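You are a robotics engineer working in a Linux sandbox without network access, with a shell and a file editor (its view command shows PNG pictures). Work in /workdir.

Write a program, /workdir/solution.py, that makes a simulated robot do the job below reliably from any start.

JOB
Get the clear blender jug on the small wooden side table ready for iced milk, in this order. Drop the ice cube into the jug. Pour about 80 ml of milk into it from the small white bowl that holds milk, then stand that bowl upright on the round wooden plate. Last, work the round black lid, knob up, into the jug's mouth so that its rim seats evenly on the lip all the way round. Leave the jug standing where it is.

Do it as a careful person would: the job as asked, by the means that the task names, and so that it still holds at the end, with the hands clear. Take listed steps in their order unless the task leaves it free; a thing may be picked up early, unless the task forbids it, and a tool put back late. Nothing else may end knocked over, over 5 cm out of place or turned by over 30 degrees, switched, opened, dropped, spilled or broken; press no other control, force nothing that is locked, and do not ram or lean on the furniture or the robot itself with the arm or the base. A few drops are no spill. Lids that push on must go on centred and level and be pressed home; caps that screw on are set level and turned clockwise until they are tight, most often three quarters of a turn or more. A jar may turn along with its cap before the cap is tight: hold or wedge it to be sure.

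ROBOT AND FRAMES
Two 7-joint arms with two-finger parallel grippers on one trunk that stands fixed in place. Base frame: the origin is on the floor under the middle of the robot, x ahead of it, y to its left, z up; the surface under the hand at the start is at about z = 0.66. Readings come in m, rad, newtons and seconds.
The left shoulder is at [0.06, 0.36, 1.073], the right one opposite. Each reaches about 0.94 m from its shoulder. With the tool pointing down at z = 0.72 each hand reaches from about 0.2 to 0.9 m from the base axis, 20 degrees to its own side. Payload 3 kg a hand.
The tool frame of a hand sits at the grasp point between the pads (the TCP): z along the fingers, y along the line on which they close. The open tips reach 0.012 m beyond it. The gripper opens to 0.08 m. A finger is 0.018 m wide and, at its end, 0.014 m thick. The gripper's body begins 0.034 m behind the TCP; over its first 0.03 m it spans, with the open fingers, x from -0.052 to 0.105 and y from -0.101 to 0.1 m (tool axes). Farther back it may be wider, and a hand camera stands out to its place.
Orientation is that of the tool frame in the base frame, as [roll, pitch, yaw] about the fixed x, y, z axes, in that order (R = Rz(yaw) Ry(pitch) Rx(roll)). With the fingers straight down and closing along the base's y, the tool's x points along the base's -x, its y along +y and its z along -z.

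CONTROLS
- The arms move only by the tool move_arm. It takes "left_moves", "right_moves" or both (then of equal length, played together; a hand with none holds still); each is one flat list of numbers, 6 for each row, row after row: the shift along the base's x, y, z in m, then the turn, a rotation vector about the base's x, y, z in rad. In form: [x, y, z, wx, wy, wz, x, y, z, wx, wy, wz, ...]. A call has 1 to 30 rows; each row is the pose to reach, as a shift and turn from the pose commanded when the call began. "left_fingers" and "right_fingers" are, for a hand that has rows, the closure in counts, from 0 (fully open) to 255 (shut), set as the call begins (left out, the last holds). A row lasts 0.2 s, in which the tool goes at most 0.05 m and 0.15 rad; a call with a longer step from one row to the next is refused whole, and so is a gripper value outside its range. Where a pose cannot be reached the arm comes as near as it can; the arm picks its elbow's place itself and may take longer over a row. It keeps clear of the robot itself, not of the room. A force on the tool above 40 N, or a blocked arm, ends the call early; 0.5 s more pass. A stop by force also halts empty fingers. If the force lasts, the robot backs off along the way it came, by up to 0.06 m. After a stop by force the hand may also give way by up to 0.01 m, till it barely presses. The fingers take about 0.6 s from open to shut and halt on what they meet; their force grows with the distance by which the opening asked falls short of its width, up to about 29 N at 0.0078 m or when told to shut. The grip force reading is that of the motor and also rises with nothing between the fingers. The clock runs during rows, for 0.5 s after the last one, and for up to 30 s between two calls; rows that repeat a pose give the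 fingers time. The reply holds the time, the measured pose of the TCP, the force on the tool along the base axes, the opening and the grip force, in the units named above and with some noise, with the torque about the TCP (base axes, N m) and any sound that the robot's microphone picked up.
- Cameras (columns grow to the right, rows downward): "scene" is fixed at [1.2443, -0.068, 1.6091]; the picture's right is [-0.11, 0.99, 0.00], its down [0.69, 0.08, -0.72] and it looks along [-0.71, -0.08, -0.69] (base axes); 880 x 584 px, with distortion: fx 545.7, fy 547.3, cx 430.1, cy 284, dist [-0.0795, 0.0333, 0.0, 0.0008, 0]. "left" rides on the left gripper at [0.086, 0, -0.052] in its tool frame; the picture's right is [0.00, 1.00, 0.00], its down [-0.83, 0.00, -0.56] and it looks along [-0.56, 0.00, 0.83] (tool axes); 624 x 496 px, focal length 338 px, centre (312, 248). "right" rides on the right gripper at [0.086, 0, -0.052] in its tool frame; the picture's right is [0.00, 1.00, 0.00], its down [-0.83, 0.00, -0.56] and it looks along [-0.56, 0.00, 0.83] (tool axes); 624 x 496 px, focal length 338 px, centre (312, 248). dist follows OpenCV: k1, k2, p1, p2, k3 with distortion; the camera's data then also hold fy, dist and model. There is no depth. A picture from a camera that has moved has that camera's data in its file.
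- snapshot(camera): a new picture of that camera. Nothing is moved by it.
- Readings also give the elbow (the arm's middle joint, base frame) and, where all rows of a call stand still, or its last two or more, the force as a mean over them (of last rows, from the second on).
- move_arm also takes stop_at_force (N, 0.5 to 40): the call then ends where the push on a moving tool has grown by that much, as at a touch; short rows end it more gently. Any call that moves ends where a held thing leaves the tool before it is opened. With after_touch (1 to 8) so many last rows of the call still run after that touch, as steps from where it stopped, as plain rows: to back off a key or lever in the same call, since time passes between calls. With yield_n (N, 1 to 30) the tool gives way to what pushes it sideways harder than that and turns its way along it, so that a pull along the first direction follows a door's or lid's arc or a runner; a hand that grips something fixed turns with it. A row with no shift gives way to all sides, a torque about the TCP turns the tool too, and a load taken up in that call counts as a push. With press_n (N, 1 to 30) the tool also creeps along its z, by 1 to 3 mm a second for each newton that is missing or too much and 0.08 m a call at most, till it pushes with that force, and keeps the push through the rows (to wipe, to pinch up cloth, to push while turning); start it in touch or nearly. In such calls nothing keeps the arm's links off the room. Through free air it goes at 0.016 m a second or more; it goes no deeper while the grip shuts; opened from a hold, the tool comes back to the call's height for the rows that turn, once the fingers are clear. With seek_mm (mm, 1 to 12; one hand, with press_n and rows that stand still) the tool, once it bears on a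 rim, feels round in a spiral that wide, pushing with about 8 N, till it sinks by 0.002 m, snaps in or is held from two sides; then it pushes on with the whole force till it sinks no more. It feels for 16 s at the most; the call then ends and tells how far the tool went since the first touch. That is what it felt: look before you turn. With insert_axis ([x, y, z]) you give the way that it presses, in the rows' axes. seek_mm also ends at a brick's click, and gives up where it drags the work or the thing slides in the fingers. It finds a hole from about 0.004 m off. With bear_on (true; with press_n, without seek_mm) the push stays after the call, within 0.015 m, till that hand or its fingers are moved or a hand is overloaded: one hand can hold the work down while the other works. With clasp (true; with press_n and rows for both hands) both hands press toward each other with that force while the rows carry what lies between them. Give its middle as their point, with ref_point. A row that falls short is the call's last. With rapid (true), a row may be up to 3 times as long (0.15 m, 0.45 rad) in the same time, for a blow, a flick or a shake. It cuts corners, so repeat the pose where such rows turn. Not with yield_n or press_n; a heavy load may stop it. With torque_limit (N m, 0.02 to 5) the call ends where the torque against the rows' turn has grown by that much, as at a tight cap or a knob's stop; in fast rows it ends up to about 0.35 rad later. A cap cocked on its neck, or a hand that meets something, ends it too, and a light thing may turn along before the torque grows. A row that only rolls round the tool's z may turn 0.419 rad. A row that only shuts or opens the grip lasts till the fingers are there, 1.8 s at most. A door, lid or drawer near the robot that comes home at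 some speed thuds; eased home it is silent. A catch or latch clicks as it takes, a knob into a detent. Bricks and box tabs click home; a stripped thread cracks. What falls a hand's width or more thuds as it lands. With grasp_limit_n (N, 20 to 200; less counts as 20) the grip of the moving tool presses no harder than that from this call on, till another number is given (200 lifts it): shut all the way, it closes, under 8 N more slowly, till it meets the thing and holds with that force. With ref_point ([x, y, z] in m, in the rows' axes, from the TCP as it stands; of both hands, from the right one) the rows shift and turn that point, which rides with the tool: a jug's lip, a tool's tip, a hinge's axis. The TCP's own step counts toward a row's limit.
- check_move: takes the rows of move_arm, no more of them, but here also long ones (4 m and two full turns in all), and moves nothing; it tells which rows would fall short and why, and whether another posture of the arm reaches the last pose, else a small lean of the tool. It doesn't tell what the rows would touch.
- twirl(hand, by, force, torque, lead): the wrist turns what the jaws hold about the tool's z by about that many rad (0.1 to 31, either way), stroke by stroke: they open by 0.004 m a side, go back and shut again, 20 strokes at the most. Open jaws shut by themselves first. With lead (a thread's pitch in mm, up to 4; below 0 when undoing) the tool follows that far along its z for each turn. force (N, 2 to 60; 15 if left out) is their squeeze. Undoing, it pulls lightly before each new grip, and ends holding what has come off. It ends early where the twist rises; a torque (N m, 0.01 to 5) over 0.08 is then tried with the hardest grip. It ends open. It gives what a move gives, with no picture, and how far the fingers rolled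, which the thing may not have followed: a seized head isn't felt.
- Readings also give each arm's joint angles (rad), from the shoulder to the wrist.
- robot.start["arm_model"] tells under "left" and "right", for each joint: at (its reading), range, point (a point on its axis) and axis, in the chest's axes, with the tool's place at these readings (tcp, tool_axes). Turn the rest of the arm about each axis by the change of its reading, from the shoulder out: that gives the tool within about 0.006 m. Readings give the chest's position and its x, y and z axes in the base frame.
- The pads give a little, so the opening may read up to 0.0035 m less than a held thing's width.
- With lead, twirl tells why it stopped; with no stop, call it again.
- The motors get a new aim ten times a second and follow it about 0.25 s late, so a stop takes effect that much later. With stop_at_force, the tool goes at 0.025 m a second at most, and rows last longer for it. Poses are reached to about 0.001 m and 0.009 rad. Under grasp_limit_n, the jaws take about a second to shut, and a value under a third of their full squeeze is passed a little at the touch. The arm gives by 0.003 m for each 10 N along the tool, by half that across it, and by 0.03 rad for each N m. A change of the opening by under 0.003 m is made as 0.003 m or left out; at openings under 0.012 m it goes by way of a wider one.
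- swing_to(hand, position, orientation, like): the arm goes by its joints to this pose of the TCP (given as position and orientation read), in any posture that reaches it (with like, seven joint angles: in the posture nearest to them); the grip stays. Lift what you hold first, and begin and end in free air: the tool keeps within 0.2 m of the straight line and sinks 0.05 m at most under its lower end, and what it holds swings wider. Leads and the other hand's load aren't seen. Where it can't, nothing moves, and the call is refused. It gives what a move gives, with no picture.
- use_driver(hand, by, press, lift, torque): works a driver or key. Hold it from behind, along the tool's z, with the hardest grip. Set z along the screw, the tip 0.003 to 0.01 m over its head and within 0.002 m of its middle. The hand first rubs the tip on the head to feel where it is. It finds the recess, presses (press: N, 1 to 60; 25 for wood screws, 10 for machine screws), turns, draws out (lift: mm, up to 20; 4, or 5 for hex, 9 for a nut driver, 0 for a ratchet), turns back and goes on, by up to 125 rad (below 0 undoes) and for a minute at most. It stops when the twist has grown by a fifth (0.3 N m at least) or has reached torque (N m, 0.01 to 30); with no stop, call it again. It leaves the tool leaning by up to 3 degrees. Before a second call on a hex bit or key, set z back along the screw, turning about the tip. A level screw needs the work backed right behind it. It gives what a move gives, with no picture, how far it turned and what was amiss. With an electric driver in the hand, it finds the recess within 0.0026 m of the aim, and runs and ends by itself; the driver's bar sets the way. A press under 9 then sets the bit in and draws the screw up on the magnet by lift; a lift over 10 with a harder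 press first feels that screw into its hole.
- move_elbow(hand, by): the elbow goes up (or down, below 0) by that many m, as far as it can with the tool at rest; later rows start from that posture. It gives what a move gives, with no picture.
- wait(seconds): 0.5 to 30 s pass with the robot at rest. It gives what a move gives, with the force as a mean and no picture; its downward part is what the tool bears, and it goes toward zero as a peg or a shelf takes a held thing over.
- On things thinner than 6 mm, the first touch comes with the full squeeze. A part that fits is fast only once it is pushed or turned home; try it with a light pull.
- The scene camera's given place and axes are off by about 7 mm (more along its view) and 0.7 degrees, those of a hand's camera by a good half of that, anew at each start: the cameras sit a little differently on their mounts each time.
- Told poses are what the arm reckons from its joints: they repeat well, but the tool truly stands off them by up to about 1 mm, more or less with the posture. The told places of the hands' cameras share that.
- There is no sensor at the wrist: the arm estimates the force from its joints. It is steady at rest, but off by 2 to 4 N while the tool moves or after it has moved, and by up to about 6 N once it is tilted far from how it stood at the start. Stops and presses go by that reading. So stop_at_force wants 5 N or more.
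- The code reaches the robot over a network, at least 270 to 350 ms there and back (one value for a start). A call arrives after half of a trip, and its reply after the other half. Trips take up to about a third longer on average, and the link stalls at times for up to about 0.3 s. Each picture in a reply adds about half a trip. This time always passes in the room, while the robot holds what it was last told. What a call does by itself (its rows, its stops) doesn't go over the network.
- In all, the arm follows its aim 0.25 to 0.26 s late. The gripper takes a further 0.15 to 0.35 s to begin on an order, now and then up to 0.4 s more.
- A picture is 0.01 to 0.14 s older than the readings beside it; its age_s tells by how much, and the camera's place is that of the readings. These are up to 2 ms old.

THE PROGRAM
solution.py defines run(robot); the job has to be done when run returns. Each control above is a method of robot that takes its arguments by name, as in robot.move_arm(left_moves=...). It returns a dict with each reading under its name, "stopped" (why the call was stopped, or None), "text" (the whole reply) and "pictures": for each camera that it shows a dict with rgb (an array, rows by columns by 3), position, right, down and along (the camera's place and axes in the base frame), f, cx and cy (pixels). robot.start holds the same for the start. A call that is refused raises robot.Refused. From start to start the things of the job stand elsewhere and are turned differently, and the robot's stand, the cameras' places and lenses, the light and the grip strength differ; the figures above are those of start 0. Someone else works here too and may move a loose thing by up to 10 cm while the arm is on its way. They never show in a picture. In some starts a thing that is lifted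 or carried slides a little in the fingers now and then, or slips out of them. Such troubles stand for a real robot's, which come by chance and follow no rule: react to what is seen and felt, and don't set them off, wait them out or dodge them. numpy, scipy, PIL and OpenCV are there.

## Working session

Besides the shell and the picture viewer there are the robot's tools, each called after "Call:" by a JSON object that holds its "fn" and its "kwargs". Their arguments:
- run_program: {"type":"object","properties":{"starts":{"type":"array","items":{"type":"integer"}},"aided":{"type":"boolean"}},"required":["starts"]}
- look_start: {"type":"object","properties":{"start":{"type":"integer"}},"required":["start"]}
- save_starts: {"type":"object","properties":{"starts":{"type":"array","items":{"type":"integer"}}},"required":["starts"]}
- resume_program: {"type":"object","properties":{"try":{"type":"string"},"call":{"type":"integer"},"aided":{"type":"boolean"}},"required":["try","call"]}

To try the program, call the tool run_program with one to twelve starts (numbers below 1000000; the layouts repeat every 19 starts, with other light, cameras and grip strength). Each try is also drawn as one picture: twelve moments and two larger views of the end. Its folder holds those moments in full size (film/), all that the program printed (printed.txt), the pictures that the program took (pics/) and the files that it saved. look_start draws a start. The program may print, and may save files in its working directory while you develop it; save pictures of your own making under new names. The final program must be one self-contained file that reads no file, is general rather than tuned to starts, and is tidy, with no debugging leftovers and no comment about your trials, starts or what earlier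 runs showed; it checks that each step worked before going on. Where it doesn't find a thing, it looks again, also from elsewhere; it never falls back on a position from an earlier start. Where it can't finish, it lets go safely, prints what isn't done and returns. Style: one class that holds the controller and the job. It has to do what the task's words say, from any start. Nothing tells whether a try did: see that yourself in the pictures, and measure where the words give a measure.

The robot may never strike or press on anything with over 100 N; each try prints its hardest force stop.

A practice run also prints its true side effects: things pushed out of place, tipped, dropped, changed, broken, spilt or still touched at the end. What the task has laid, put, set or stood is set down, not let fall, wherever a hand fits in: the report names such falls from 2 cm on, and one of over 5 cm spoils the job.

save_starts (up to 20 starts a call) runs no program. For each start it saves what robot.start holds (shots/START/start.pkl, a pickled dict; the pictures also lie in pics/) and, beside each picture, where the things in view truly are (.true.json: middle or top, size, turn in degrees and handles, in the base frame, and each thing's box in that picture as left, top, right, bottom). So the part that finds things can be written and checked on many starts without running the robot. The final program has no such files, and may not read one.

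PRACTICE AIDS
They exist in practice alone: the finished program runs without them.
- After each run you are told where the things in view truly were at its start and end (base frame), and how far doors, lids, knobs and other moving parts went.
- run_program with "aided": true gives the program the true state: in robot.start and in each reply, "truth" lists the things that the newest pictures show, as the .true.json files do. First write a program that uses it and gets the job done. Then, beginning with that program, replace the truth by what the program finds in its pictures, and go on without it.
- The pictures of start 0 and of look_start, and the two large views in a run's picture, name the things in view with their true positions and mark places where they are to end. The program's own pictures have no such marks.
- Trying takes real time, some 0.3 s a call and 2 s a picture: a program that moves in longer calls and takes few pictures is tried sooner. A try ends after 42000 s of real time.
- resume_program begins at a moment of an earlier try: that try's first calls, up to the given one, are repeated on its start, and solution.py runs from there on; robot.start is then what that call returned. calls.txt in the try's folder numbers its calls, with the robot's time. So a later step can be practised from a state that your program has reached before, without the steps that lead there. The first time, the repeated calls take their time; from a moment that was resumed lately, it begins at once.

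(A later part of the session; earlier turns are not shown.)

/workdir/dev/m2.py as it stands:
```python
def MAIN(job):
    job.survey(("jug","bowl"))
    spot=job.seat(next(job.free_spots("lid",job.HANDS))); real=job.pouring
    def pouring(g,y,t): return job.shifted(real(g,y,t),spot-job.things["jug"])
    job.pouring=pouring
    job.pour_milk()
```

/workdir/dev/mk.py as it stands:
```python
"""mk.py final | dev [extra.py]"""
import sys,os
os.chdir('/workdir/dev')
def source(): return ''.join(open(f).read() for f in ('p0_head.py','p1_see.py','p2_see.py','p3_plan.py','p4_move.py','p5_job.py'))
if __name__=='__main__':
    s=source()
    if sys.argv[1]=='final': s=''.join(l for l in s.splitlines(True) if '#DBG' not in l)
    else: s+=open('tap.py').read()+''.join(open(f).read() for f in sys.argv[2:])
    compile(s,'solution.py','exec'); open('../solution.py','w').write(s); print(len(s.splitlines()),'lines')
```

Call:
{"fn": "run_program", "kwargs": {"starts": [10,11,13,14], "aided": true}}

```text
start 10: the program crashed; ended at 66 s after 23 calls; force stops 0; side effects: none; picture: runs/018_start10/film.png
truly, at the start (base frame, m): ice cube middle [0.305, -0.135, 0.674], turned 155.0 degrees; blender jug middle [0.398, -0.002, 0.763], turned -173.0 degrees; wine bowl middle [0.479, 0.296, 0.687], turned -156.0 degrees; wooden plate middle [0.699, -0.199, 0.669], turned 44.0 degrees; blender lid middle [0.401, -0.284, 0.679], turned -139.0 degrees; bottle gourd middle [0.768, 0.12, 0.765], turned 90.0 degrees
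truly, at the end (base frame, m): ice cube middle [0.305, -0.135, 0.674], turned 155.0 degrees; blender jug middle [0.398, -0.002, 0.763], turned -173.0 degrees; wine bowl middle [0.479, 0.296, 0.687], turned -156.0 degrees; wooden plate middle [0.699, -0.199, 0.669], turned 44.0 degrees; blender lid middle [0.401, -0.284, 0.679], turned -139.0 degrees; bottle gourd middle [0.768, 0.12, 0.765], turned 90.0 degrees
clock 65.0 cpu 9
Traceback (most recent call last):
  File "solution.py", line 1177, in run
    try: MAIN(t.job)
         ~~~~^^^^^^^
  File "solution.py", line 1185, in MAIN
    job.pour_milk()
    ~~~~~~~~~~~~~^^
  File "solution.py", line 1039, in pour_milk
    yaw = self.bring("bowl", "jug", "plate")[0][3]
          ~~~~~~~~~~^^^^^^^^^^^^^^^^^^^^^^^^
  File "solution.py", line 942, in bring
    self.pick(name, targets)
    ~~~~~~~~~^^^^^^^^^^^^^^^
  File "solution.py", line 894, in pick
    self.glance()
    ~~~~~~~~~~~^^
  File "solution.py", line 833, in glance
    views = [self.look(hand) for hand in self.HANDS]
             ~~~~~~~~~^^^^^^
  File "solution.py", line 131, in look
    view = dict(self.robot.snapshot(camera=hand)["pictures"][hand], camera=hand)
                ~~~~~~~~~~~~~~~~~~~^^^^^^^^^^^^^
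  File "solution.py", line 1168, in call
    st = s.state(); f = sys._getframe(1); by = []
  File "solution.py", line 1165, in state
    return pickle.dumps({k: (np.packbits(v) if k == "table" else v) for k, v in vars(s.job).items() if k not in ("robot", "readings", "dbg", "models", "views", "empty_jug")})
           ~~~~~~~~~~~~^^^^^^^^^^^^^^^^^^^^^^^^^^^^^^^^^^^^^^^^^^^^^^^^^^^^^^^^^^^^^^^^^^^^^^^^^^^^^^^^^^^^^^^^^^^^^^^^^^^^^^^^^^^^^^^^^^^^^^^^^^^^^^^^^^^^^^^^^^^^^^^^^^^^^^^
AttributeError: Can't get local object 'MAIN.<locals>.pouring'

start 11: the program crashed; ended at 58 s after 21 calls; force stops 0; side effects: none; picture: runs/018_start11/film.png
truly, at the start (base frame, m): ice cube middle [0.345, -0.09, 0.674], turned 48.0 degrees; blender jug middle [0.377, 0.141, 0.763], turned 169.0 degrees; wine bowl middle [0.427, 0.315, 0.687], turned -103.0 degrees; wooden plate middle [0.733, -0.184, 0.669], turned 152.0 degrees; blender lid middle [0.468, -0.065, 0.679], turned -93.0 degrees
truly, at the end (base frame, m): ice cube middle [0.345, -0.09, 0.674], turned 48.0 degrees; blender jug middle [0.377, 0.141, 0.763], turned 169.0 degrees; wine bowl middle [0.427, 0.315, 0.687], turned -103.0 degrees; wooden plate middle [0.733, -0.184, 0.669], turned 152.0 degrees; blender lid middle [0.468, -0.065, 0.679], turned -93.0 degrees; bottle gourd middle [0.7, 0.171, 0.765], turned 90.0 degrees
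clock 57.6 cpu 9
Traceback (most recent call last):
  File "solution.py", line 1177, in run
    try: MAIN(t.job)
         ~~~~^^^^^^^
  File "solution.py", line 1185, in MAIN
    job.pour_milk()
    ~~~~~~~~~~~~~^^
  File "solution.py", line 1039, in pour_milk
    yaw = self.bring("bowl", "jug", "plate")[0][3]
          ~~~~~~~~~~^^^^^^^^^^^^^^^^^^^^^^^^
  File "solution.py", line 942, in bring
    self.pick(name, targets)
    ~~~~~~~~~^^^^^^^^^^^^^^^
  File "solution.py", line 894, in pick
    self.glance()
    ~~~~~~~~~~~^^
  File "solution.py", line 833, in glance
    views = [self.look(hand) for hand in self.HANDS]
             ~~~~~~~~~^^^^^^
  File "solution.py", line 131, in look
    view = dict(self.robot.snapshot(camera=hand)["pictures"][hand], camera=hand)
                ~~~~~~~~~~~~~~~~~~~^^^^^^^^^^^^^
  File "solution.py", line 1168, in call
    st = s.state(); f = sys._getframe(1); by = []
  File "solution.py", line 1165, in state
    return pickle.dumps({k: (np.packbits(v) if k == "table" else v) for k, v in vars(s.job).items() if k not in ("robot", "readings", "dbg", "models", "views", "empty_jug")})
           ~~~~~~~~~~~~^^^^^^^^^^^^^^^^^^^^^^^^^^^^^^^^^^^^^^^^^^^^^^^^^^^^^^^^^^^^^^^^^^^^^^^^^^^^^^^^^^^^^^^^^^^^^^^^^^^^^^^^^^^^^^^^^^^^^^^^^^^^^^^^^^^^^^^^^^^^^^^^^^^^^^^
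AttributeError: Can't get local object 'MAIN.<locals>.pouring'

start 13: the program crashed; ended at 62 s after 22 calls; force stops 0; side effects: none; picture: runs/018_start13/film.png
truly, at the start (base frame, m): ice cube middle [0.531, -0.019, 0.674], turned -171.0 degrees; blender jug middle [0.43, 0.101, 0.763], turned 92.0 degrees; wine bowl middle [0.616, 0.173, 0.687], turned 94.0 degrees; wooden plate middle [0.861, -0.209, 0.669], turned -84.0 degrees; blender lid middle [0.551, -0.218, 0.679], turned 44.0 degrees
truly, at the end (base frame, m): ice cube middle [0.531, -0.019, 0.674], turned -171.0 degrees; blender jug middle [0.43, 0.101, 0.763], turned 92.0 degrees; wine bowl middle [0.616, 0.173, 0.687], turned 94.0 degrees; wooden plate middle [0.861, -0.209, 0.669], turned -84.0 degrees; blender lid middle [0.551, -0.218, 0.679], turned 44.0 degrees; bottle gourd middle [0.8, 0.104, 0.765], turned 90.0 degrees
clock 61.4 cpu 9
Traceback (most recent call last):
  File "solution.py", line 1177, in run
    try: MAIN(t.job)
         ~~~~^^^^^^^
  File "solution.py", line 1185, in MAIN
    job.pour_milk()
    ~~~~~~~~~~~~~^^
  File "solution.py", line 1039, in pour_milk
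    yaw = self.bring("bowl", "jug", "plate")[0][3]
          ~~~~~~~~~~^^^^^^^^^^^^^^^^^^^^^^^^
  File "solution.py", line 942, in bring
    self.pick(name, targets)
    ~~~~~~~~~^^^^^^^^^^^^^^^
  File "solution.py", line 894, in pick
    self.glance()
    ~~~~~~~~~~~^^
  File "solution.py", line 833, in glance
    views = [self.look(hand) for hand in self.HANDS]
             ~~~~~~~~~^^^^^^
  File "solution.py", line 131, in look
    view = dict(self.robot.snapshot(camera=hand)["pictures"][hand], camera=hand)
                ~~~~~~~~~~~~~~~~~~~^^^^^^^^^^^^^
  File "solution.py", line 1168, in call
    st = s.state(); f = sys._getframe(1); by = []
  File "solution.py", line 1165, in state
    return pickle.dumps({k: (np.packbits(v) if k == "table" else v) for k, v in vars(s.job).items() if k not in ("robot", "readings", "dbg", "models", "views", "empty_jug")})
           ~~~~~~~~~~~~^^^^^^^^^^^^^^^^^^^^^^^^^^^^^^^^^^^^^^^^^^^^^^^^^^^^^^^^^^^^^^^^^^^^^^^^^^^^^^^^^^^^^^^^^^^^^^^^^^^^^^^^^^^^^^^^^^^^^^^^^^^^^^^^^^^^^^^^^^^^^^^^^^^^^^^
AttributeError: Can't get local object 'MAIN.<locals>.pouring'

start 14: the program crashed; ended at 58 s after 21 calls; force stops 0; side effects: none; picture: runs/018_start14/film.png
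truly, at the start (base frame, m): ice cube middle [0.416, -0.176, 0.674], turned -170.0 degrees; blender jug middle [0.356, 0.192, 0.763], turned 154.0 degrees; wine bowl middle [0.604, 0.18, 0.687], turned 80.0 degrees; wooden plate middle [0.74, -0.256, 0.669], turned -67.0 degrees; blender lid middle [0.352, -0.312, 0.679], turned 73.0 degrees
truly, at the end (base frame, m): ice cube middle [0.416, -0.176, 0.674], turned -170.0 degrees; blender jug middle [0.356, 0.192, 0.763], turned 154.0 degrees; wine bowl middle [0.604, 0.18, 0.687], turned 80.0 degrees; wooden plate middle [0.74, -0.256, 0.669], turned -67.0 degrees; blender lid middle [0.352, -0.312, 0.679], turned 73.0 degrees
clock 56.9 cpu 9
Traceback (most recent call last):
  File "solution.py", line 1177, in run
    try: MAIN(t.job)
         ~~~~^^^^^^^
  File "solution.py", line 1185, in MAIN
    job.pour_milk()
    ~~~~~~~~~~~~~^^
  File "solution.py", line 1039, in pour_milk
    yaw = self.bring("bowl", "jug", "plate")[0][3]
          ~~~~~~~~~~^^^^^^^^^^^^^^^^^^^^^^^^
  File "solution.py", line 942, in bring
    self.pick(name, targets)
    ~~~~~~~~~^^^^^^^^^^^^^^^
  File "solution.py", line 894, in pick
    self.glance()
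    ~~~~~~~~~~~^^
  File "solution.py", line 833, in glance
    views = [self.look(hand) for hand in self.HANDS]
             ~~~~~~~~~^^^^^^
  File "solution.py", line 131, in look
    view = dict(self.robot.snapshot(camera=hand)["pictures"][hand], camera=hand)
                ~~~~~~~~~~~~~~~~~~~^^^^^^^^^^^^^
  File "solution.py", line 1168, in call
    st = s.state(); f = sys._getframe(1); by = []
  File "solution.py", line 1165, in state
    return pickle.dumps({k: (np.packbits(v) if k == "table" else v) for k, v in vars(s.job).items() if k not in ("robot", "readings", "dbg", "models", "views", "empty_jug")})
           ~~~~~~~~~~~~^^^^^^^^^^^^^^^^^^^^^^^^^^^^^^^^^^^^^^^^^^^^^^^^^^^^^^^^^^^^^^^^^^^^^^^^^^^^^^^^^^^^^^^^^^^^^^^^^^^^^^^^^^^^^^^^^^^^^^^^^^^^^^^^^^^^^^^^^^^^^^^^^^^^^^^
AttributeError: Can't get local object 'MAIN.<locals>.pouring'
```

```bash
cd /workdir/dev && sed -i 's/"empty_jug")/"empty_jug", "pouring")/' tap.py && python3 mk.py dev m2.py
```

```text
1185 lines
```

Call:
{"fn": "run_program", "kwargs": {"starts": [10,11,13,14], "aided": true}}

```text
start 10: the program ran to its end; ended at 162 s after 56 calls; force stops 0; side effects: spilled 76 ml or g; cunca is still touched; something was spilt; picture: runs/019_start10/film.png
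truly, at the start (base frame, m): ice cube middle [0.305, -0.135, 0.674], turned 155.0 degrees; blender jug middle [0.398, -0.002, 0.763], turned -173.0 degrees; wine bowl middle [0.479, 0.296, 0.687], turned -156.0 degrees; wooden plate middle [0.699, -0.199, 0.669], turned 44.0 degrees; blender lid middle [0.401, -0.284, 0.679], turned -139.0 degrees; bottle gourd middle [0.768, 0.12, 0.765], turned 90.0 degrees
truly, at the end (base frame, m): ice cube middle [0.305, -0.135, 0.674], turned 155.0 degrees; blender jug middle [0.398, -0.002, 0.763], turned -173.0 degrees; wine bowl middle [0.396, -0.212, 0.879], turned 113.0 degrees; wooden plate middle [0.699, -0.199, 0.669], turned 44.0 degrees; blender lid middle [0.401, -0.284, 0.679], turned -139.0 degrees
on table 105 ml
pick bowl left [-45.  19.   0.] z 0.0409 w 0.0027
bring bowl jug left [-135.  -33.    0.] t 95.6
milk 117 aim 0 0.88
milk 39 aim 39 0.61
milk 26 aim 29 0.59
Poured 83 ml of milk.
clock 161.5 cpu 12

start 11: the program ran to its end; ended at 162 s after 62 calls; force stops 0; side effects: spilled 78 ml or g; cunca is still touched; something was spilt; picture: runs/019_start11/film.png
truly, at the start (base frame, m): ice cube middle [0.345, -0.09, 0.674], turned 48.0 degrees; blender jug middle [0.377, 0.141, 0.763], turned 169.0 degrees; wine bowl middle [0.427, 0.315, 0.687], turned -103.0 degrees; wooden plate middle [0.733, -0.184, 0.669], turned 152.0 degrees; blender lid middle [0.468, -0.065, 0.679], turned -93.0 degrees
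truly, at the end (base frame, m): ice cube middle [0.345, -0.09, 0.674], turned 48.0 degrees; blender jug middle [0.377, 0.141, 0.763], turned 169.0 degrees; wine bowl middle [0.488, -0.072, 0.88], turned -135.0 degrees; wooden plate middle [0.733, -0.184, 0.669], turned 152.0 degrees; blender lid middle [0.468, -0.065, 0.679], turned -93.0 degrees; bottle gourd middle [0.7, 0.171, 0.765], turned 90.0 degrees
on table 119 ml
pick bowl left [-22. -19.   0.] z 0.0423 w 0.0042
on table 119 ml
pick bowl left [-29. -19.   0.] z 0.0412 w 0.0027
bring bowl jug left [-67.  32.   1.] t 103.3
milk 117 aim 0 0.85
milk 50 aim 48 0.83
milk 36 aim 37 0.87
Poured 82 ml of milk.
clock 161.3 cpu 12

start 13: the program ran to its end; ended at 168 s after 63 calls; force stops 0; side effects: spilled 75 ml or g; cunca is still touched; something was spilt; picture: runs/019_start13/film.png
truly, at the start (base frame, m): ice cube middle [0.531, -0.019, 0.674], turned -171.0 degrees; blender jug middle [0.43, 0.101, 0.763], turned 92.0 degrees; wine bowl middle [0.616, 0.173, 0.687], turned 94.0 degrees; wooden plate middle [0.861, -0.209, 0.669], turned -84.0 degrees; blender lid middle [0.551, -0.218, 0.679], turned 44.0 degrees
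truly, at the end (base frame, m): ice cube middle [0.531, -0.019, 0.674], turned -171.0 degrees; blender jug middle [0.43, 0.101, 0.763], turned 92.0 degrees; wine bowl middle [0.523, -0.146, 0.882], turned 45.0 degrees; wooden plate middle [0.861, -0.209, 0.669], turned -84.0 degrees; blender lid middle [0.551, -0.218, 0.679], turned 44.0 degrees; bottle gourd middle [0.8, 0.104, 0.765], turned 90.0 degrees
saw bowl [-0.2  2.6 -1. ] 0.82
on table 114 ml
pick bowl left [-45. -19.   0.] z 0.0423 w 0.006
on table 113 ml
pick bowl left [-19. -19.   0.] z 0.0417 w 0.0029
bring bowl jug left [-67.  33.  -1.] t 108.1
g [ 1  0  4  1 -2] 1.00 2.9; milk 131 aim 0 0.81
milk 49 aim 48 0.74
milk 35 aim 38 0.73
Poured 83 ml of milk.
clock 167.2 cpu 12

start 14: the program ran to its end; ended at 248 s after 89 calls; force stops 0; side effects: spilled 82 ml or g; cunca is still touched; something was spilt; picture: runs/019_start14/film.png
truly, at the start (base frame, m): ice cube middle [0.416, -0.176, 0.674], turned -170.0 degrees; blender jug middle [0.356, 0.192, 0.763], turned 154.0 degrees; wine bowl middle [0.604, 0.18, 0.687], turned 80.0 degrees; wooden plate middle [0.74, -0.256, 0.669], turned -67.0 degrees; blender lid middle [0.352, -0.312, 0.679], turned 73.0 degrees
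truly, at the end (base frame, m): ice cube middle [0.416, -0.176, 0.674], turned -170.0 degrees; blender jug middle [0.356, 0.192, 0.763], turned 154.0 degrees; wine bowl middle [0.404, -0.207, 0.879], turned -135.0 degrees; wooden plate middle [0.74, -0.256, 0.669], turned -67.0 degrees; blender lid middle [0.352, -0.312, 0.679], turned 73.0 degrees; bottle gourd middle [0.7, 0.004, 0.765], turned 90.0 degrees
moved lid [ 0.351 -0.312  0.66 ] [ 0.346 -0.248  0.66 ]
saw bowl [0.9 2.9 0.1] 0.82
on table 117 ml
pick bowl left [-45. -19.   0.] z 0.0427 w 0.003
bring bowl jug left [-23.  31.  -7.] t 91.2
g [ 8  3  8  1 -7] 0.92 2.6; milk 95 aim 0 0.99
g [ 8  2 14  1 -9] 0.99 2.6; milk 42 aim 39 0.73
moved lid [ 0.346 -0.248  0.66 ] [ 0.352 -0.312  0.66 ]
bring bowl [0.47 0.  ] left [-180.  -19.    9.] t 132.8
g [ 8  3 13  1 -9] 0.99 2.6; g [  7   3  16   1 -11] 1.00 2.6; g [  7   2  16   2 -11] 0.99 2.6; put bowl [0.4735 0.0021 0.6594] F [0.5, 0.1, 3.2]
on table 40 ml
pick bowl right [ 90. -19.   0.] z 0.0408 w 0.0026
bring bowl jug right [22. 32. -3.] t 202.7
milk 40 aim 39 0.89
milk 30 aim 29 0.83
Poured 79 ml of milk.
clock 247.4 cpu 16
```

```bash
cd /workdir/dev && wc -l p*.py && cat p0_head.py p1_see.py
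```

```text
   79 p0_head.py
  260 p1_see.py
  168 p2_see.py
  213 p3_plan.py
  168 p4_move.py
  266 p5_job.py
   12 pinch.py
   17 prof.py
 1183 total
"""Get a blender jug ready for iced milk: ice in, 80 ml of milk in, bowl onto the plate, lid on."""
import cv2
import numpy as np
from scipy import ndimage
from scipy.optimize import least_squares, minimize
from scipy.spatial.transform import Rotation


class IcedMilk:
    """Finds the things with the cameras, plans the arms' paths and does the job.

    A pose is [x, y, z, yaw, lean about x, lean about y] of a tool that points down when the angles
    are zero. A thing's foot is the middle of its underside. A step that goes wrong raises
    RuntimeError; the hands are then freed, the table is searched anew and the step is tried again.
    """

    HANDS = ("left", "right")
    SIDE = {"left": 1.0, "right": -1.0}
    OTHER = {"left": "right", "right": "left"}
    UP = np.array([0.0, 0.0, 1.0])
    DOWN = np.diag([-1.0, 1.0, -1.0])
    TABLE_Z = 0.66
    MILK_ML = 80.0
    MOST_TROUBLES = 5
    FARTHEST_MOVE = 0.13

    # Round things as outlines, each a stack of (radius, height above the foot) in m.
    OUTLINES = {
        "plate": [[(0.11, 0.0173)]],
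        "lid": [[(0.0737, 0.021), (0.0737, 0.014)]],
        "bowl": [[(0.052, 0.0524), (0.0412, 0.0243), (0.0213, 0.0)]],
        "jug": [[(0.0285, 0.026)], [(0.07, 0.205)]],
    }
    GOURD = ((0.083, 0.055), (0.079, 0.08), (0.062, 0.105), (0.072, 0.027), (0.045, 0.005))
    KNOB, POOL = (0.023, 0.036), (0.048, 0.038)
    HANDLE = ((0.085, 0.078), (0.105, 0.09), (0.11, 0.11), (0.11, 0.135), (0.11, 0.16), (0.1, 0.172), (0.082, 0.176))
    ICE = np.array([0.030, 0.030, 0.028])
    BOWL_INSIDE = ((0.008, 0.0255, 0.0527), (0.020, 0.0389, 0.0493))
    TILTS = ((0, 8, 20, 35, 48, 67, 87, 112), (65, 52, 45, 40, 35, 30, 25, 20))
    BOWL_RADIUS, BOWL_HEIGHT, BOWL_SLOPE = 0.052, 0.0524, 0.34
    JUG_HEIGHT, LID_SEAT, LID_HEIGHT, PLATE_FLOOR = 0.205, 0.1933, 0.039, 0.018
    FINGERTIPS = 0.012

    # What the arms keep clear of, as upright cylinders (radius, height).
    BODIES = {
        "plate": [(0.111, 0.018)],
        "lid": [(0.075, 0.026), (0.027, 0.052)],
        "bowl": [(0.053, 0.054)],
        "jug": [(0.07, 0.207)],
        "ice": [(0.022, 0.028)],
        "gourd": [(0.09, 0.125), (0.058, 0.215)],
    }
    # The opening with which each thing is approached, and the least and most that it reads when held.
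    OPENINGS = {"ice": (0.056, 0.021, 0.044), "bowl": (0.025, 0.001, 0.01), "lid": (0.08, 0.042, 0.057)}

    # The map of the work area: its corner, cell size and number of cells along x and y.
    MAP_CORNER, CELL, MAP_SHAPE = np.array([0.14, -0.70]), 0.002, (480, 700)

    # Views of the left camera, mirrored for the right: x and y looked at, distance, heading, slope.
    SURVEY = ((0.52, 0.22, 0.6, 0.0, 1.57), (0.8, 0.22, 0.58, 0.0, 1.2), (0.58, 0.1, 0.8, -1.25, 0.8),
              (0.5, 0.3, 0.45, 0.9, 1.65), (0.55, 0.05, 0.55, -1.3, 1.0))
    REST = SURVEY[2]
    CRUISE = 0.33
    YAWS = np.radians(np.arange(-270, 271, 22.5))
    LEAST_ROOM, AMPLE_ROOM = 0.008, 0.028

    def __init__(self, robot):
        self.robot, self.readings = robot, robot.start
        self.models = {hand: {key: np.array(value) for key, value in robot.start["arm_model"][hand].items()}
                       for hand in self.HANDS}
        self.shoulders = {hand: self.models[hand]["point"][1] + robot.start["chest position"] for hand in self.HANDS}
        self.mounts = {camera: np.zeros(6) for camera in self.HANDS}
        self.calibrated = self.jug_known = False
        self.top, self.table = self.TABLE_Z, np.ones(self.MAP_SHAPE, bool)
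        self.things, self.turns = {}, {}
        self.rest_joints = {}
        self.held = self.holder = self.grip = self.first_grip = self.slide = None
        self.empty_jug = self.milk_at_first = self.milk_on_table = None

    # ------------------------------------------------------------------ geometry

    @staticmethod
    def turn(vector):
        return cv2.Rodrigues(np.asarray(vector, float))[0]

    @staticmethod
    def turn_of(matrix):
        return cv2.Rodrigues(matrix)[0].ravel()

    @staticmethod
    def heading(angle):
        return np.stack([np.cos(angle), np.sin(angle), np.zeros_like(angle)], -1)

    @staticmethod
    def wrap(angle, period=2 * np.pi):
        return (angle + period / 2) % period - period / 2

    @staticmethod
    def box(low, high, spacing=1.0):
        sides = [np.linspace(a, b, int(np.ceil(abs(b - a) / spacing)) + 1) for a, b in zip(low, high)]
        return np.stack(np.meshgrid(*sides), -1).reshape(-1, 3)

    def righting(self, axis):
        """The shortest turn that makes this axis point up."""
        about = np.cross(axis, self.UP)
        sine = np.linalg.norm(about)
        return about * np.arctan2(sine, axis[2]) / max(sine, 1e-9)

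    def axes(self, pose):
        return self.turn(pose[3] * self.UP) @ self.turn((pose[4], pose[5], 0)) @ self.DOWN

    def make_pose(self, place, axes, near_yaw):
        lean = self.righting(axes[2] @ self.DOWN)
        level = axes @ self.DOWN @ self.turn(-lean)
        return np.r_[place, near_yaw + self.wrap(np.arctan2(level[1, 0], level[0, 0]) - near_yaw), lean[:2]]

    @staticmethod
    def shifted(pose, shift):
        return np.r_[pose[:3] + shift, pose[3:]]

    def backed(self, pose, distance):
        return self.shifted(pose, -distance * self.axes(pose)[:, 2])

    def raised(self, pose):
        return self.shifted(pose, max(0, self.top + self.CRUISE - pose[2]) * self.UP)

    # ------------------------------------------------------------------ pictures

    def look(self, hand):
        """A new picture from a hand's camera, with its log colours and a mask of what the fingers do not hide."""
        view = dict(self.robot.snapshot(camera=hand)["pictures"][hand], camera=hand)
        view["log"] = np.log(cv2.GaussianBlur(view["rgb"].astype(np.float32), (0, 0), 0.8) + 10)
        clear = np.zeros(view["rgb"].shape[:2], np.uint8)
        clear[3:-25, 3:-3] = 1
        pose, half = self.pose(hand), self.width(hand) / 2
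        finger = np.vstack([self.box((-0.013, half - 0.004, 0.016), (0.013, half + 0.019, 0.016)),
                            self.box((-0.015, half - 0.004, -0.034), (0.015, half + 0.034, -0.034))])
        for side in (-1, 1):
            pixels = self.project(view, pose[:3] + (finger * (1, side, 1)) @ self.axes(pose).T)
            cv2.fillConvexPoly(clear, cv2.convexHull(pixels.astype(np.int32)), 0)
        view["clear"] = clear.astype(np.float32)
        return view

    def camera_pose(self, view):
        """Place and axes of the camera, corrected by how it truly sits on its mount."""
        mount = self.mounts[view["camera"]]
        axes = np.array([view["right"], view["down"], view["along"]]).T
        return view["position"] + axes @ mount[:3], axes @ self.turn(mount[3:])

    def project(self, view, points):
        place, axes = self.camera_pose(view)
        local = (points - place) @ axes
        flat = np.clip(local[..., :2] / np.maximum(local[..., 2:], 1e-3), -3, 3)
        if view.get("dist") is not None:
            k1, k2, p1, p2, k3 = view["dist"][:5]
            x, y = flat[..., 0], flat[..., 1]
            r2 = np.minimum(x * x + y * y, 2.0)
            gain = 1 + r2 * (k1 + r2 * (k2 + r2 * k3))
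            flat = np.stack([x * gain + 2 * p1 * x * y + p2 * (r2 + 2 * x * x),
                             y * gain + 2 * p2 * x * y + p1 * (r2 + 2 * y * y)], -1)
        return flat * (view["f"], view.get("fy", view["f"])) + (view["cx"] - 0.5, view["cy"] - 0.5)

    @staticmethod
    def sample(image, pixels):
        grid = pixels.astype(np.float32).reshape(-1, pixels.shape[-2], 2)
        return cv2.remap(image, grid, None, cv2.INTER_LINEAR).reshape(pixels.shape[:-1] + image.shape[2:])

    def map_pixels(self, view, height):
        """Where each cell of the map, at this height above the table, lies in the picture."""
        cells = np.moveaxis(np.indices(self.MAP_SHAPE)[:, ::4, ::4] + 1.5, 0, -1)
        points = np.dstack([self.MAP_CORNER + cells * self.CELL, np.full(cells.shape[:2], self.top + height)])
        return cv2.resize(self.project(view, points).astype(np.float32), self.MAP_SHAPE[::-1])

    def map_peak(self, score):
        cell = np.unravel_index(np.argmax(score), score.shape)
        return np.append(self.MAP_CORNER + np.array(cell) * self.CELL, self.top), score[cell]

    def map_distance(self, place):
        x, y = np.ogrid[:self.MAP_SHAPE[0], :self.MAP_SHAPE[1]]
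        return np.hypot(self.MAP_CORNER[0] + x * self.CELL - place[0], self.MAP_CORNER[1] + y * self.CELL - place[1])

    def tones(self, view):
        """How far each pixel is table wood, pale, yellowish or black, judged against the table's colour."""
        if "tones" not in view:
            log = view["log"]
            pixels = self.map_pixels(view, 0)[::6, ::6]
            seen = self.sample(log, pixels)[(self.sample(view["clear"], pixels) > 0.5) & self.table[::6, ::6]]
            seen = seen if len(seen) > 50 else log[::8, ::8].reshape(-1, 3)
            redness = (seen[:, 0] - seen[:, 1]) * (seen[:, 1] - seen[:, 2] > -0.1)
            red, green, blue = np.moveaxis(log - np.median(seen[redness >= np.percentile(redness, 75)], 0), -1, 0)
            view["tones"] = {
                "wood": np.clip((red - blue + 0.4) / 0.15, 0, 1) * np.clip((0.6 - green) / 0.2, 0, 1),
                "pale": np.clip((blue - 0.35) / 0.5, 0, 1) * np.clip((blue - red - 0.15) / 0.2, 0, 1),
                "yellow": np.clip((red - blue + 0.4) / 0.15, 0, 1) * np.clip((green - red - 0.08) / 0.08, 0, 1),
                "black": np.clip((-0.1 - red) / 0.4, 0, 1) * np.clip((blue - red - 0.2) / 0.2, 0, 1),
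            }
        return view["tones"]

    # ------------------------------------------------------------------ round things

    def ring_map(self, view, radius, height):
        """For each cell: how well the picture's edges follow a level ring round it, and how much of it shows."""
        pixels = self.map_pixels(view, height)
        flat = cv2.GaussianBlur(self.sample(view["log"], pixels), (0, 0), 0.7)
        clear = cv2.erode(np.floor(self.sample(view["clear"], pixels)), np.ones((5, 5)))
        gx, gy = cv2.Sobel(flat, -1, 0, 1) / 8, cv2.Sobel(flat, -1, 1, 0) / 8
        xx, yy, xy = (gx * gx).mean(2), (gy * gy).mean(2), (gx * gy).mean(2)
        weight = clear / (xx + yy + 0.025 ** 2)
        size = int(radius / self.CELL) + 3
        x, y = np.mgrid[-size:size + 1, -size:size + 1]
        ring = np.exp(-(np.hypot(x, y) - radius / self.CELL) ** 2)
        ring, twice = ring / ring.sum(), 2 * np.arctan2(y, x)
        layers = (((xx - yy) * weight, np.cos(twice)), (2 * xy * weight, np.sin(twice)), (clear, 1))
        along, across, shown = (cv2.filter2D(a, -1, ring * b, borderType=cv2.BORDER_CONSTANT) for a, b in layers)
        return (along + across) / np.maximum(shown, 0.6), shown

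    def round_map(self, view, name):
        """For each cell: how much it looks as if this round thing stood there, and how much of it would show."""
        rings = [outline[0] for outline in self.OUTLINES[name]]
        maps = [self.ring_map(view, *ring) for ring in rings]
        score, shown = np.mean(maps, 0)
        if name == "jug" and self.milk_at_first is not None:
            score = 0.7 * maps[1][0] + 0.3 * self.ring_map(view, *self.POOL)[0]
        if name == "lid":
            score = 0.7 * score + 0.3 * self.ring_map(view, *self.KNOB)[0]
        if name == "bowl":
            pale = self.sample(self.tones(view)["pale"], self.map_pixels(view, rings[0][1]))
            score = score * np.minimum(1, cv2.blur(pale, (37, 37)) / 0.8) ** 2
        return score, shown

    def outline(self, view, rings, foot, axes):
        """Points of a stack of rings that form its outline in the picture, with their pixels and normals."""
        around = self.heading(np.linspace(0, 2 * np.pi, 120, endpoint=False))
        points = np.array([radius * around + height * self.UP for radius, height in rings])
        pixels = self.project(view, foot + points @ axes.T)
        normals = (np.roll(pixels, 1, 1) - np.roll(pixels, -1, 1))[..., ::-1] * (1, -1)
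        normals /= np.linalg.norm(normals, axis=-1, keepdims=True) + 1e-9
        normals *= np.sign(((pixels - pixels.mean(1, keepdims=True)) * normals).sum(-1, keepdims=True))
        pick = np.argmax((pixels * normals[0]).sum(-1), 0), np.arange(len(around))
        return points[pick], pixels[pick], normals[pick]

    def edges(self, view, outlines, foot, axes, reach):
        """The strongest edge within reach pixels of each outline point: model points, pixels, normals."""
        points, pixels, normals = map(np.vstack, zip(*(self.outline(view, o, foot, axes) for o in outlines)))
        steps = np.arange(-reach - 1, reach + 1.1, 0.25)
        lines = pixels[:, None] + steps[:, None] * normals[:, None]
        sideways = normals[:, None, ::-1] * (1, -1)
        profile = sum(self.sample(view["log"], lines + shift * sideways) for shift in (-2, -1, 0, 1, 2)) / 5
        tone, warmth = np.exp(profile / 2) / 5, profile[..., 0] - profile[..., 2]
        slope = 0.2 * np.tanh(5 * np.linalg.norm(tone[:, 8:] - tone[:, :-8], axis=-1))
        if outlines[-1] in self.OUTLINES["jug"] + self.OUTLINES["lid"]:
            # These are greyer than what is behind them, which tells their edges from highlights.
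            slope += warmth[:, 8:] - warmth[:, :-8]
        best = np.argmax(slope * np.exp(-0.5 * (steps[4:-4] / reach) ** 2), 1)
        good = (self.sample(view["clear"], lines).min(1) > 0.99) & (slope.max(1) > 0.05)
        good &= (best > 0) & (best < slope.shape[1] - 1)
        return points[good], (pixels + steps[best + 4, None] * normals)[good], normals[good]

    def fit(self, view, outlines, pose_of, spread, reaches):
        """Fit outlines to the picture's edges.

        pose_of turns parameters (zero at first, likely within spread) into a foot and axes.
        Returns the parameters, the share of the outline that lies on an edge, and those edges.
        """
        def misses(scaled):
            foot, axes = pose_of(scaled * spread)
            return ((self.project(view, foot + points @ axes.T) - pixels) * normals).sum(1)

        def costs(scaled):
            far = misses(scaled) / (reach / 4)
            return np.append(reach / 4 * np.sign(far) * np.sqrt(np.log1p(far ** 2)), 0.3 * scaled)

        spread = np.array(spread)
        found = np.zeros(len(spread))
        for reach in reaches:
            points, pixels, normals = self.edges(view, outlines, *pose_of(found * spread), reach)
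            found = least_squares(costs, found, max_nfev=20).x
        near = np.abs(misses(found)) < 0.6 * reaches[-1]
        return found * spread, near.sum() / (120 * len(outlines)), (points[near], pixels[near], normals[near])

    def fit_standing(self, view, outlines, foot):
        """Refine where a round thing stands: its foot, the share of its outline that fits, and the edges."""
        distance = np.linalg.norm(foot + outlines[-1][0][1] * self.UP - view["position"])
        reaches = (12, 6, 3, 2) if distance < 0.3 else (6, 3, 2)
        shift, share, edges = self.fit(view, outlines, lambda v: (foot + v, np.eye(3)), [0.01, 0.01, 0.0005], reaches)
        return foot + shift, share, edges

    def fit_held(self, view, pose, slide):
        """Refine how far the held thing has shifted and turned in the tool frame since it was taken.

        Returns the share of its visible outline that fits, that slide, and the thing's foot and axes.
        """
        def pose_of(change):
            moved = self.axes(pose) @ self.turn((*(slide + change)[3:], 0))
            foot = pose[:3] + self.axes(pose) @ (slide + change)[:3] + moved @ self.first_grip[0]
            return foot, self.turn(-self.righting(moved @ self.first_grip[1]))

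        spread = [0.002, 0.0005, 0.002] + ([0.003, 0.02] if self.held == "bowl" else [0.0003, 0.0006])
        change, share, _ = self.fit(view, self.OUTLINES[self.held], pose_of, spread, (16, 8, 4, 3))
        shown = self.sample(view["clear"], self.outline(view, *self.OUTLINES[self.held], *pose_of(change))[1]).mean()
        return share / max(shown, 0.4), slide + change, *pose_of(change)

    def find_round(self, views, name, free):
        """Search the free cells of the map for a round thing; returns its sightings as (view, foot, edges)."""
        maps = [self.round_map(view, name) for view in views]
        agreed = sum(cv2.dilate(score, np.ones((13, 13))) * shown for score, shown in maps)
        agreed = cv2.blur(agreed / (sum(shown for _, shown in maps) + 0.7), (7, 7)) * free
        rough, _ = self.map_peak(agreed)
        self.dbg = agreed.max(), agreed[self.map_distance(rough) > 0.04].max()  #DBG
        sightings = []
        for view, (score, _) in zip(views, maps):
            foot, strength = self.map_peak(score * (self.map_distance(rough) < 0.035))
            if strength > 0.3:
                foot, share, edges = self.fit_standing(view, self.OUTLINES[name], foot)
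                if share > 0.45:
                    sightings.append((view, foot, edges))
        return sightings

    def calibrate(self, sightings):
        """Solve for the cameras' mounts, the table's height and the things' places from all sightings."""
        cameras, names = list(self.mounts), list(sightings)
        start = np.array([np.median([foot[:2] for _, foot, _ in sightings[name]], 0) for name in names])
        spread = np.array([[0.003] * 3 + [0.006] * 3] * len(cameras))

        def misses(values):
            self.mounts.update(zip(cameras, values[:spread.size].reshape(-1, 6) * spread))
            self.top = self.TABLE_Z + 0.001 * values[spread.size]
            result = [0.6 * values[:spread.size + 1]]
            for name, xy in zip(names, start + 0.005 * values[spread.size + 1:].reshape(-1, 2)):
                self.things[name] = np.append(xy, self.top)
                for view, _, (points, pixels, normals) in sightings[name]:
                    result.append(0.5 * ((self.project(view, self.things[name] + points) - pixels) * normals).sum(1))
            return np.concatenate(result)

        values = np.zeros(spread.size + 1 + start.size)
        for loss in ("soft_l1", "cauchy"):
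            values = least_squares(misses, values, loss=loss, max_nfev=20).x
        return misses(values)
```

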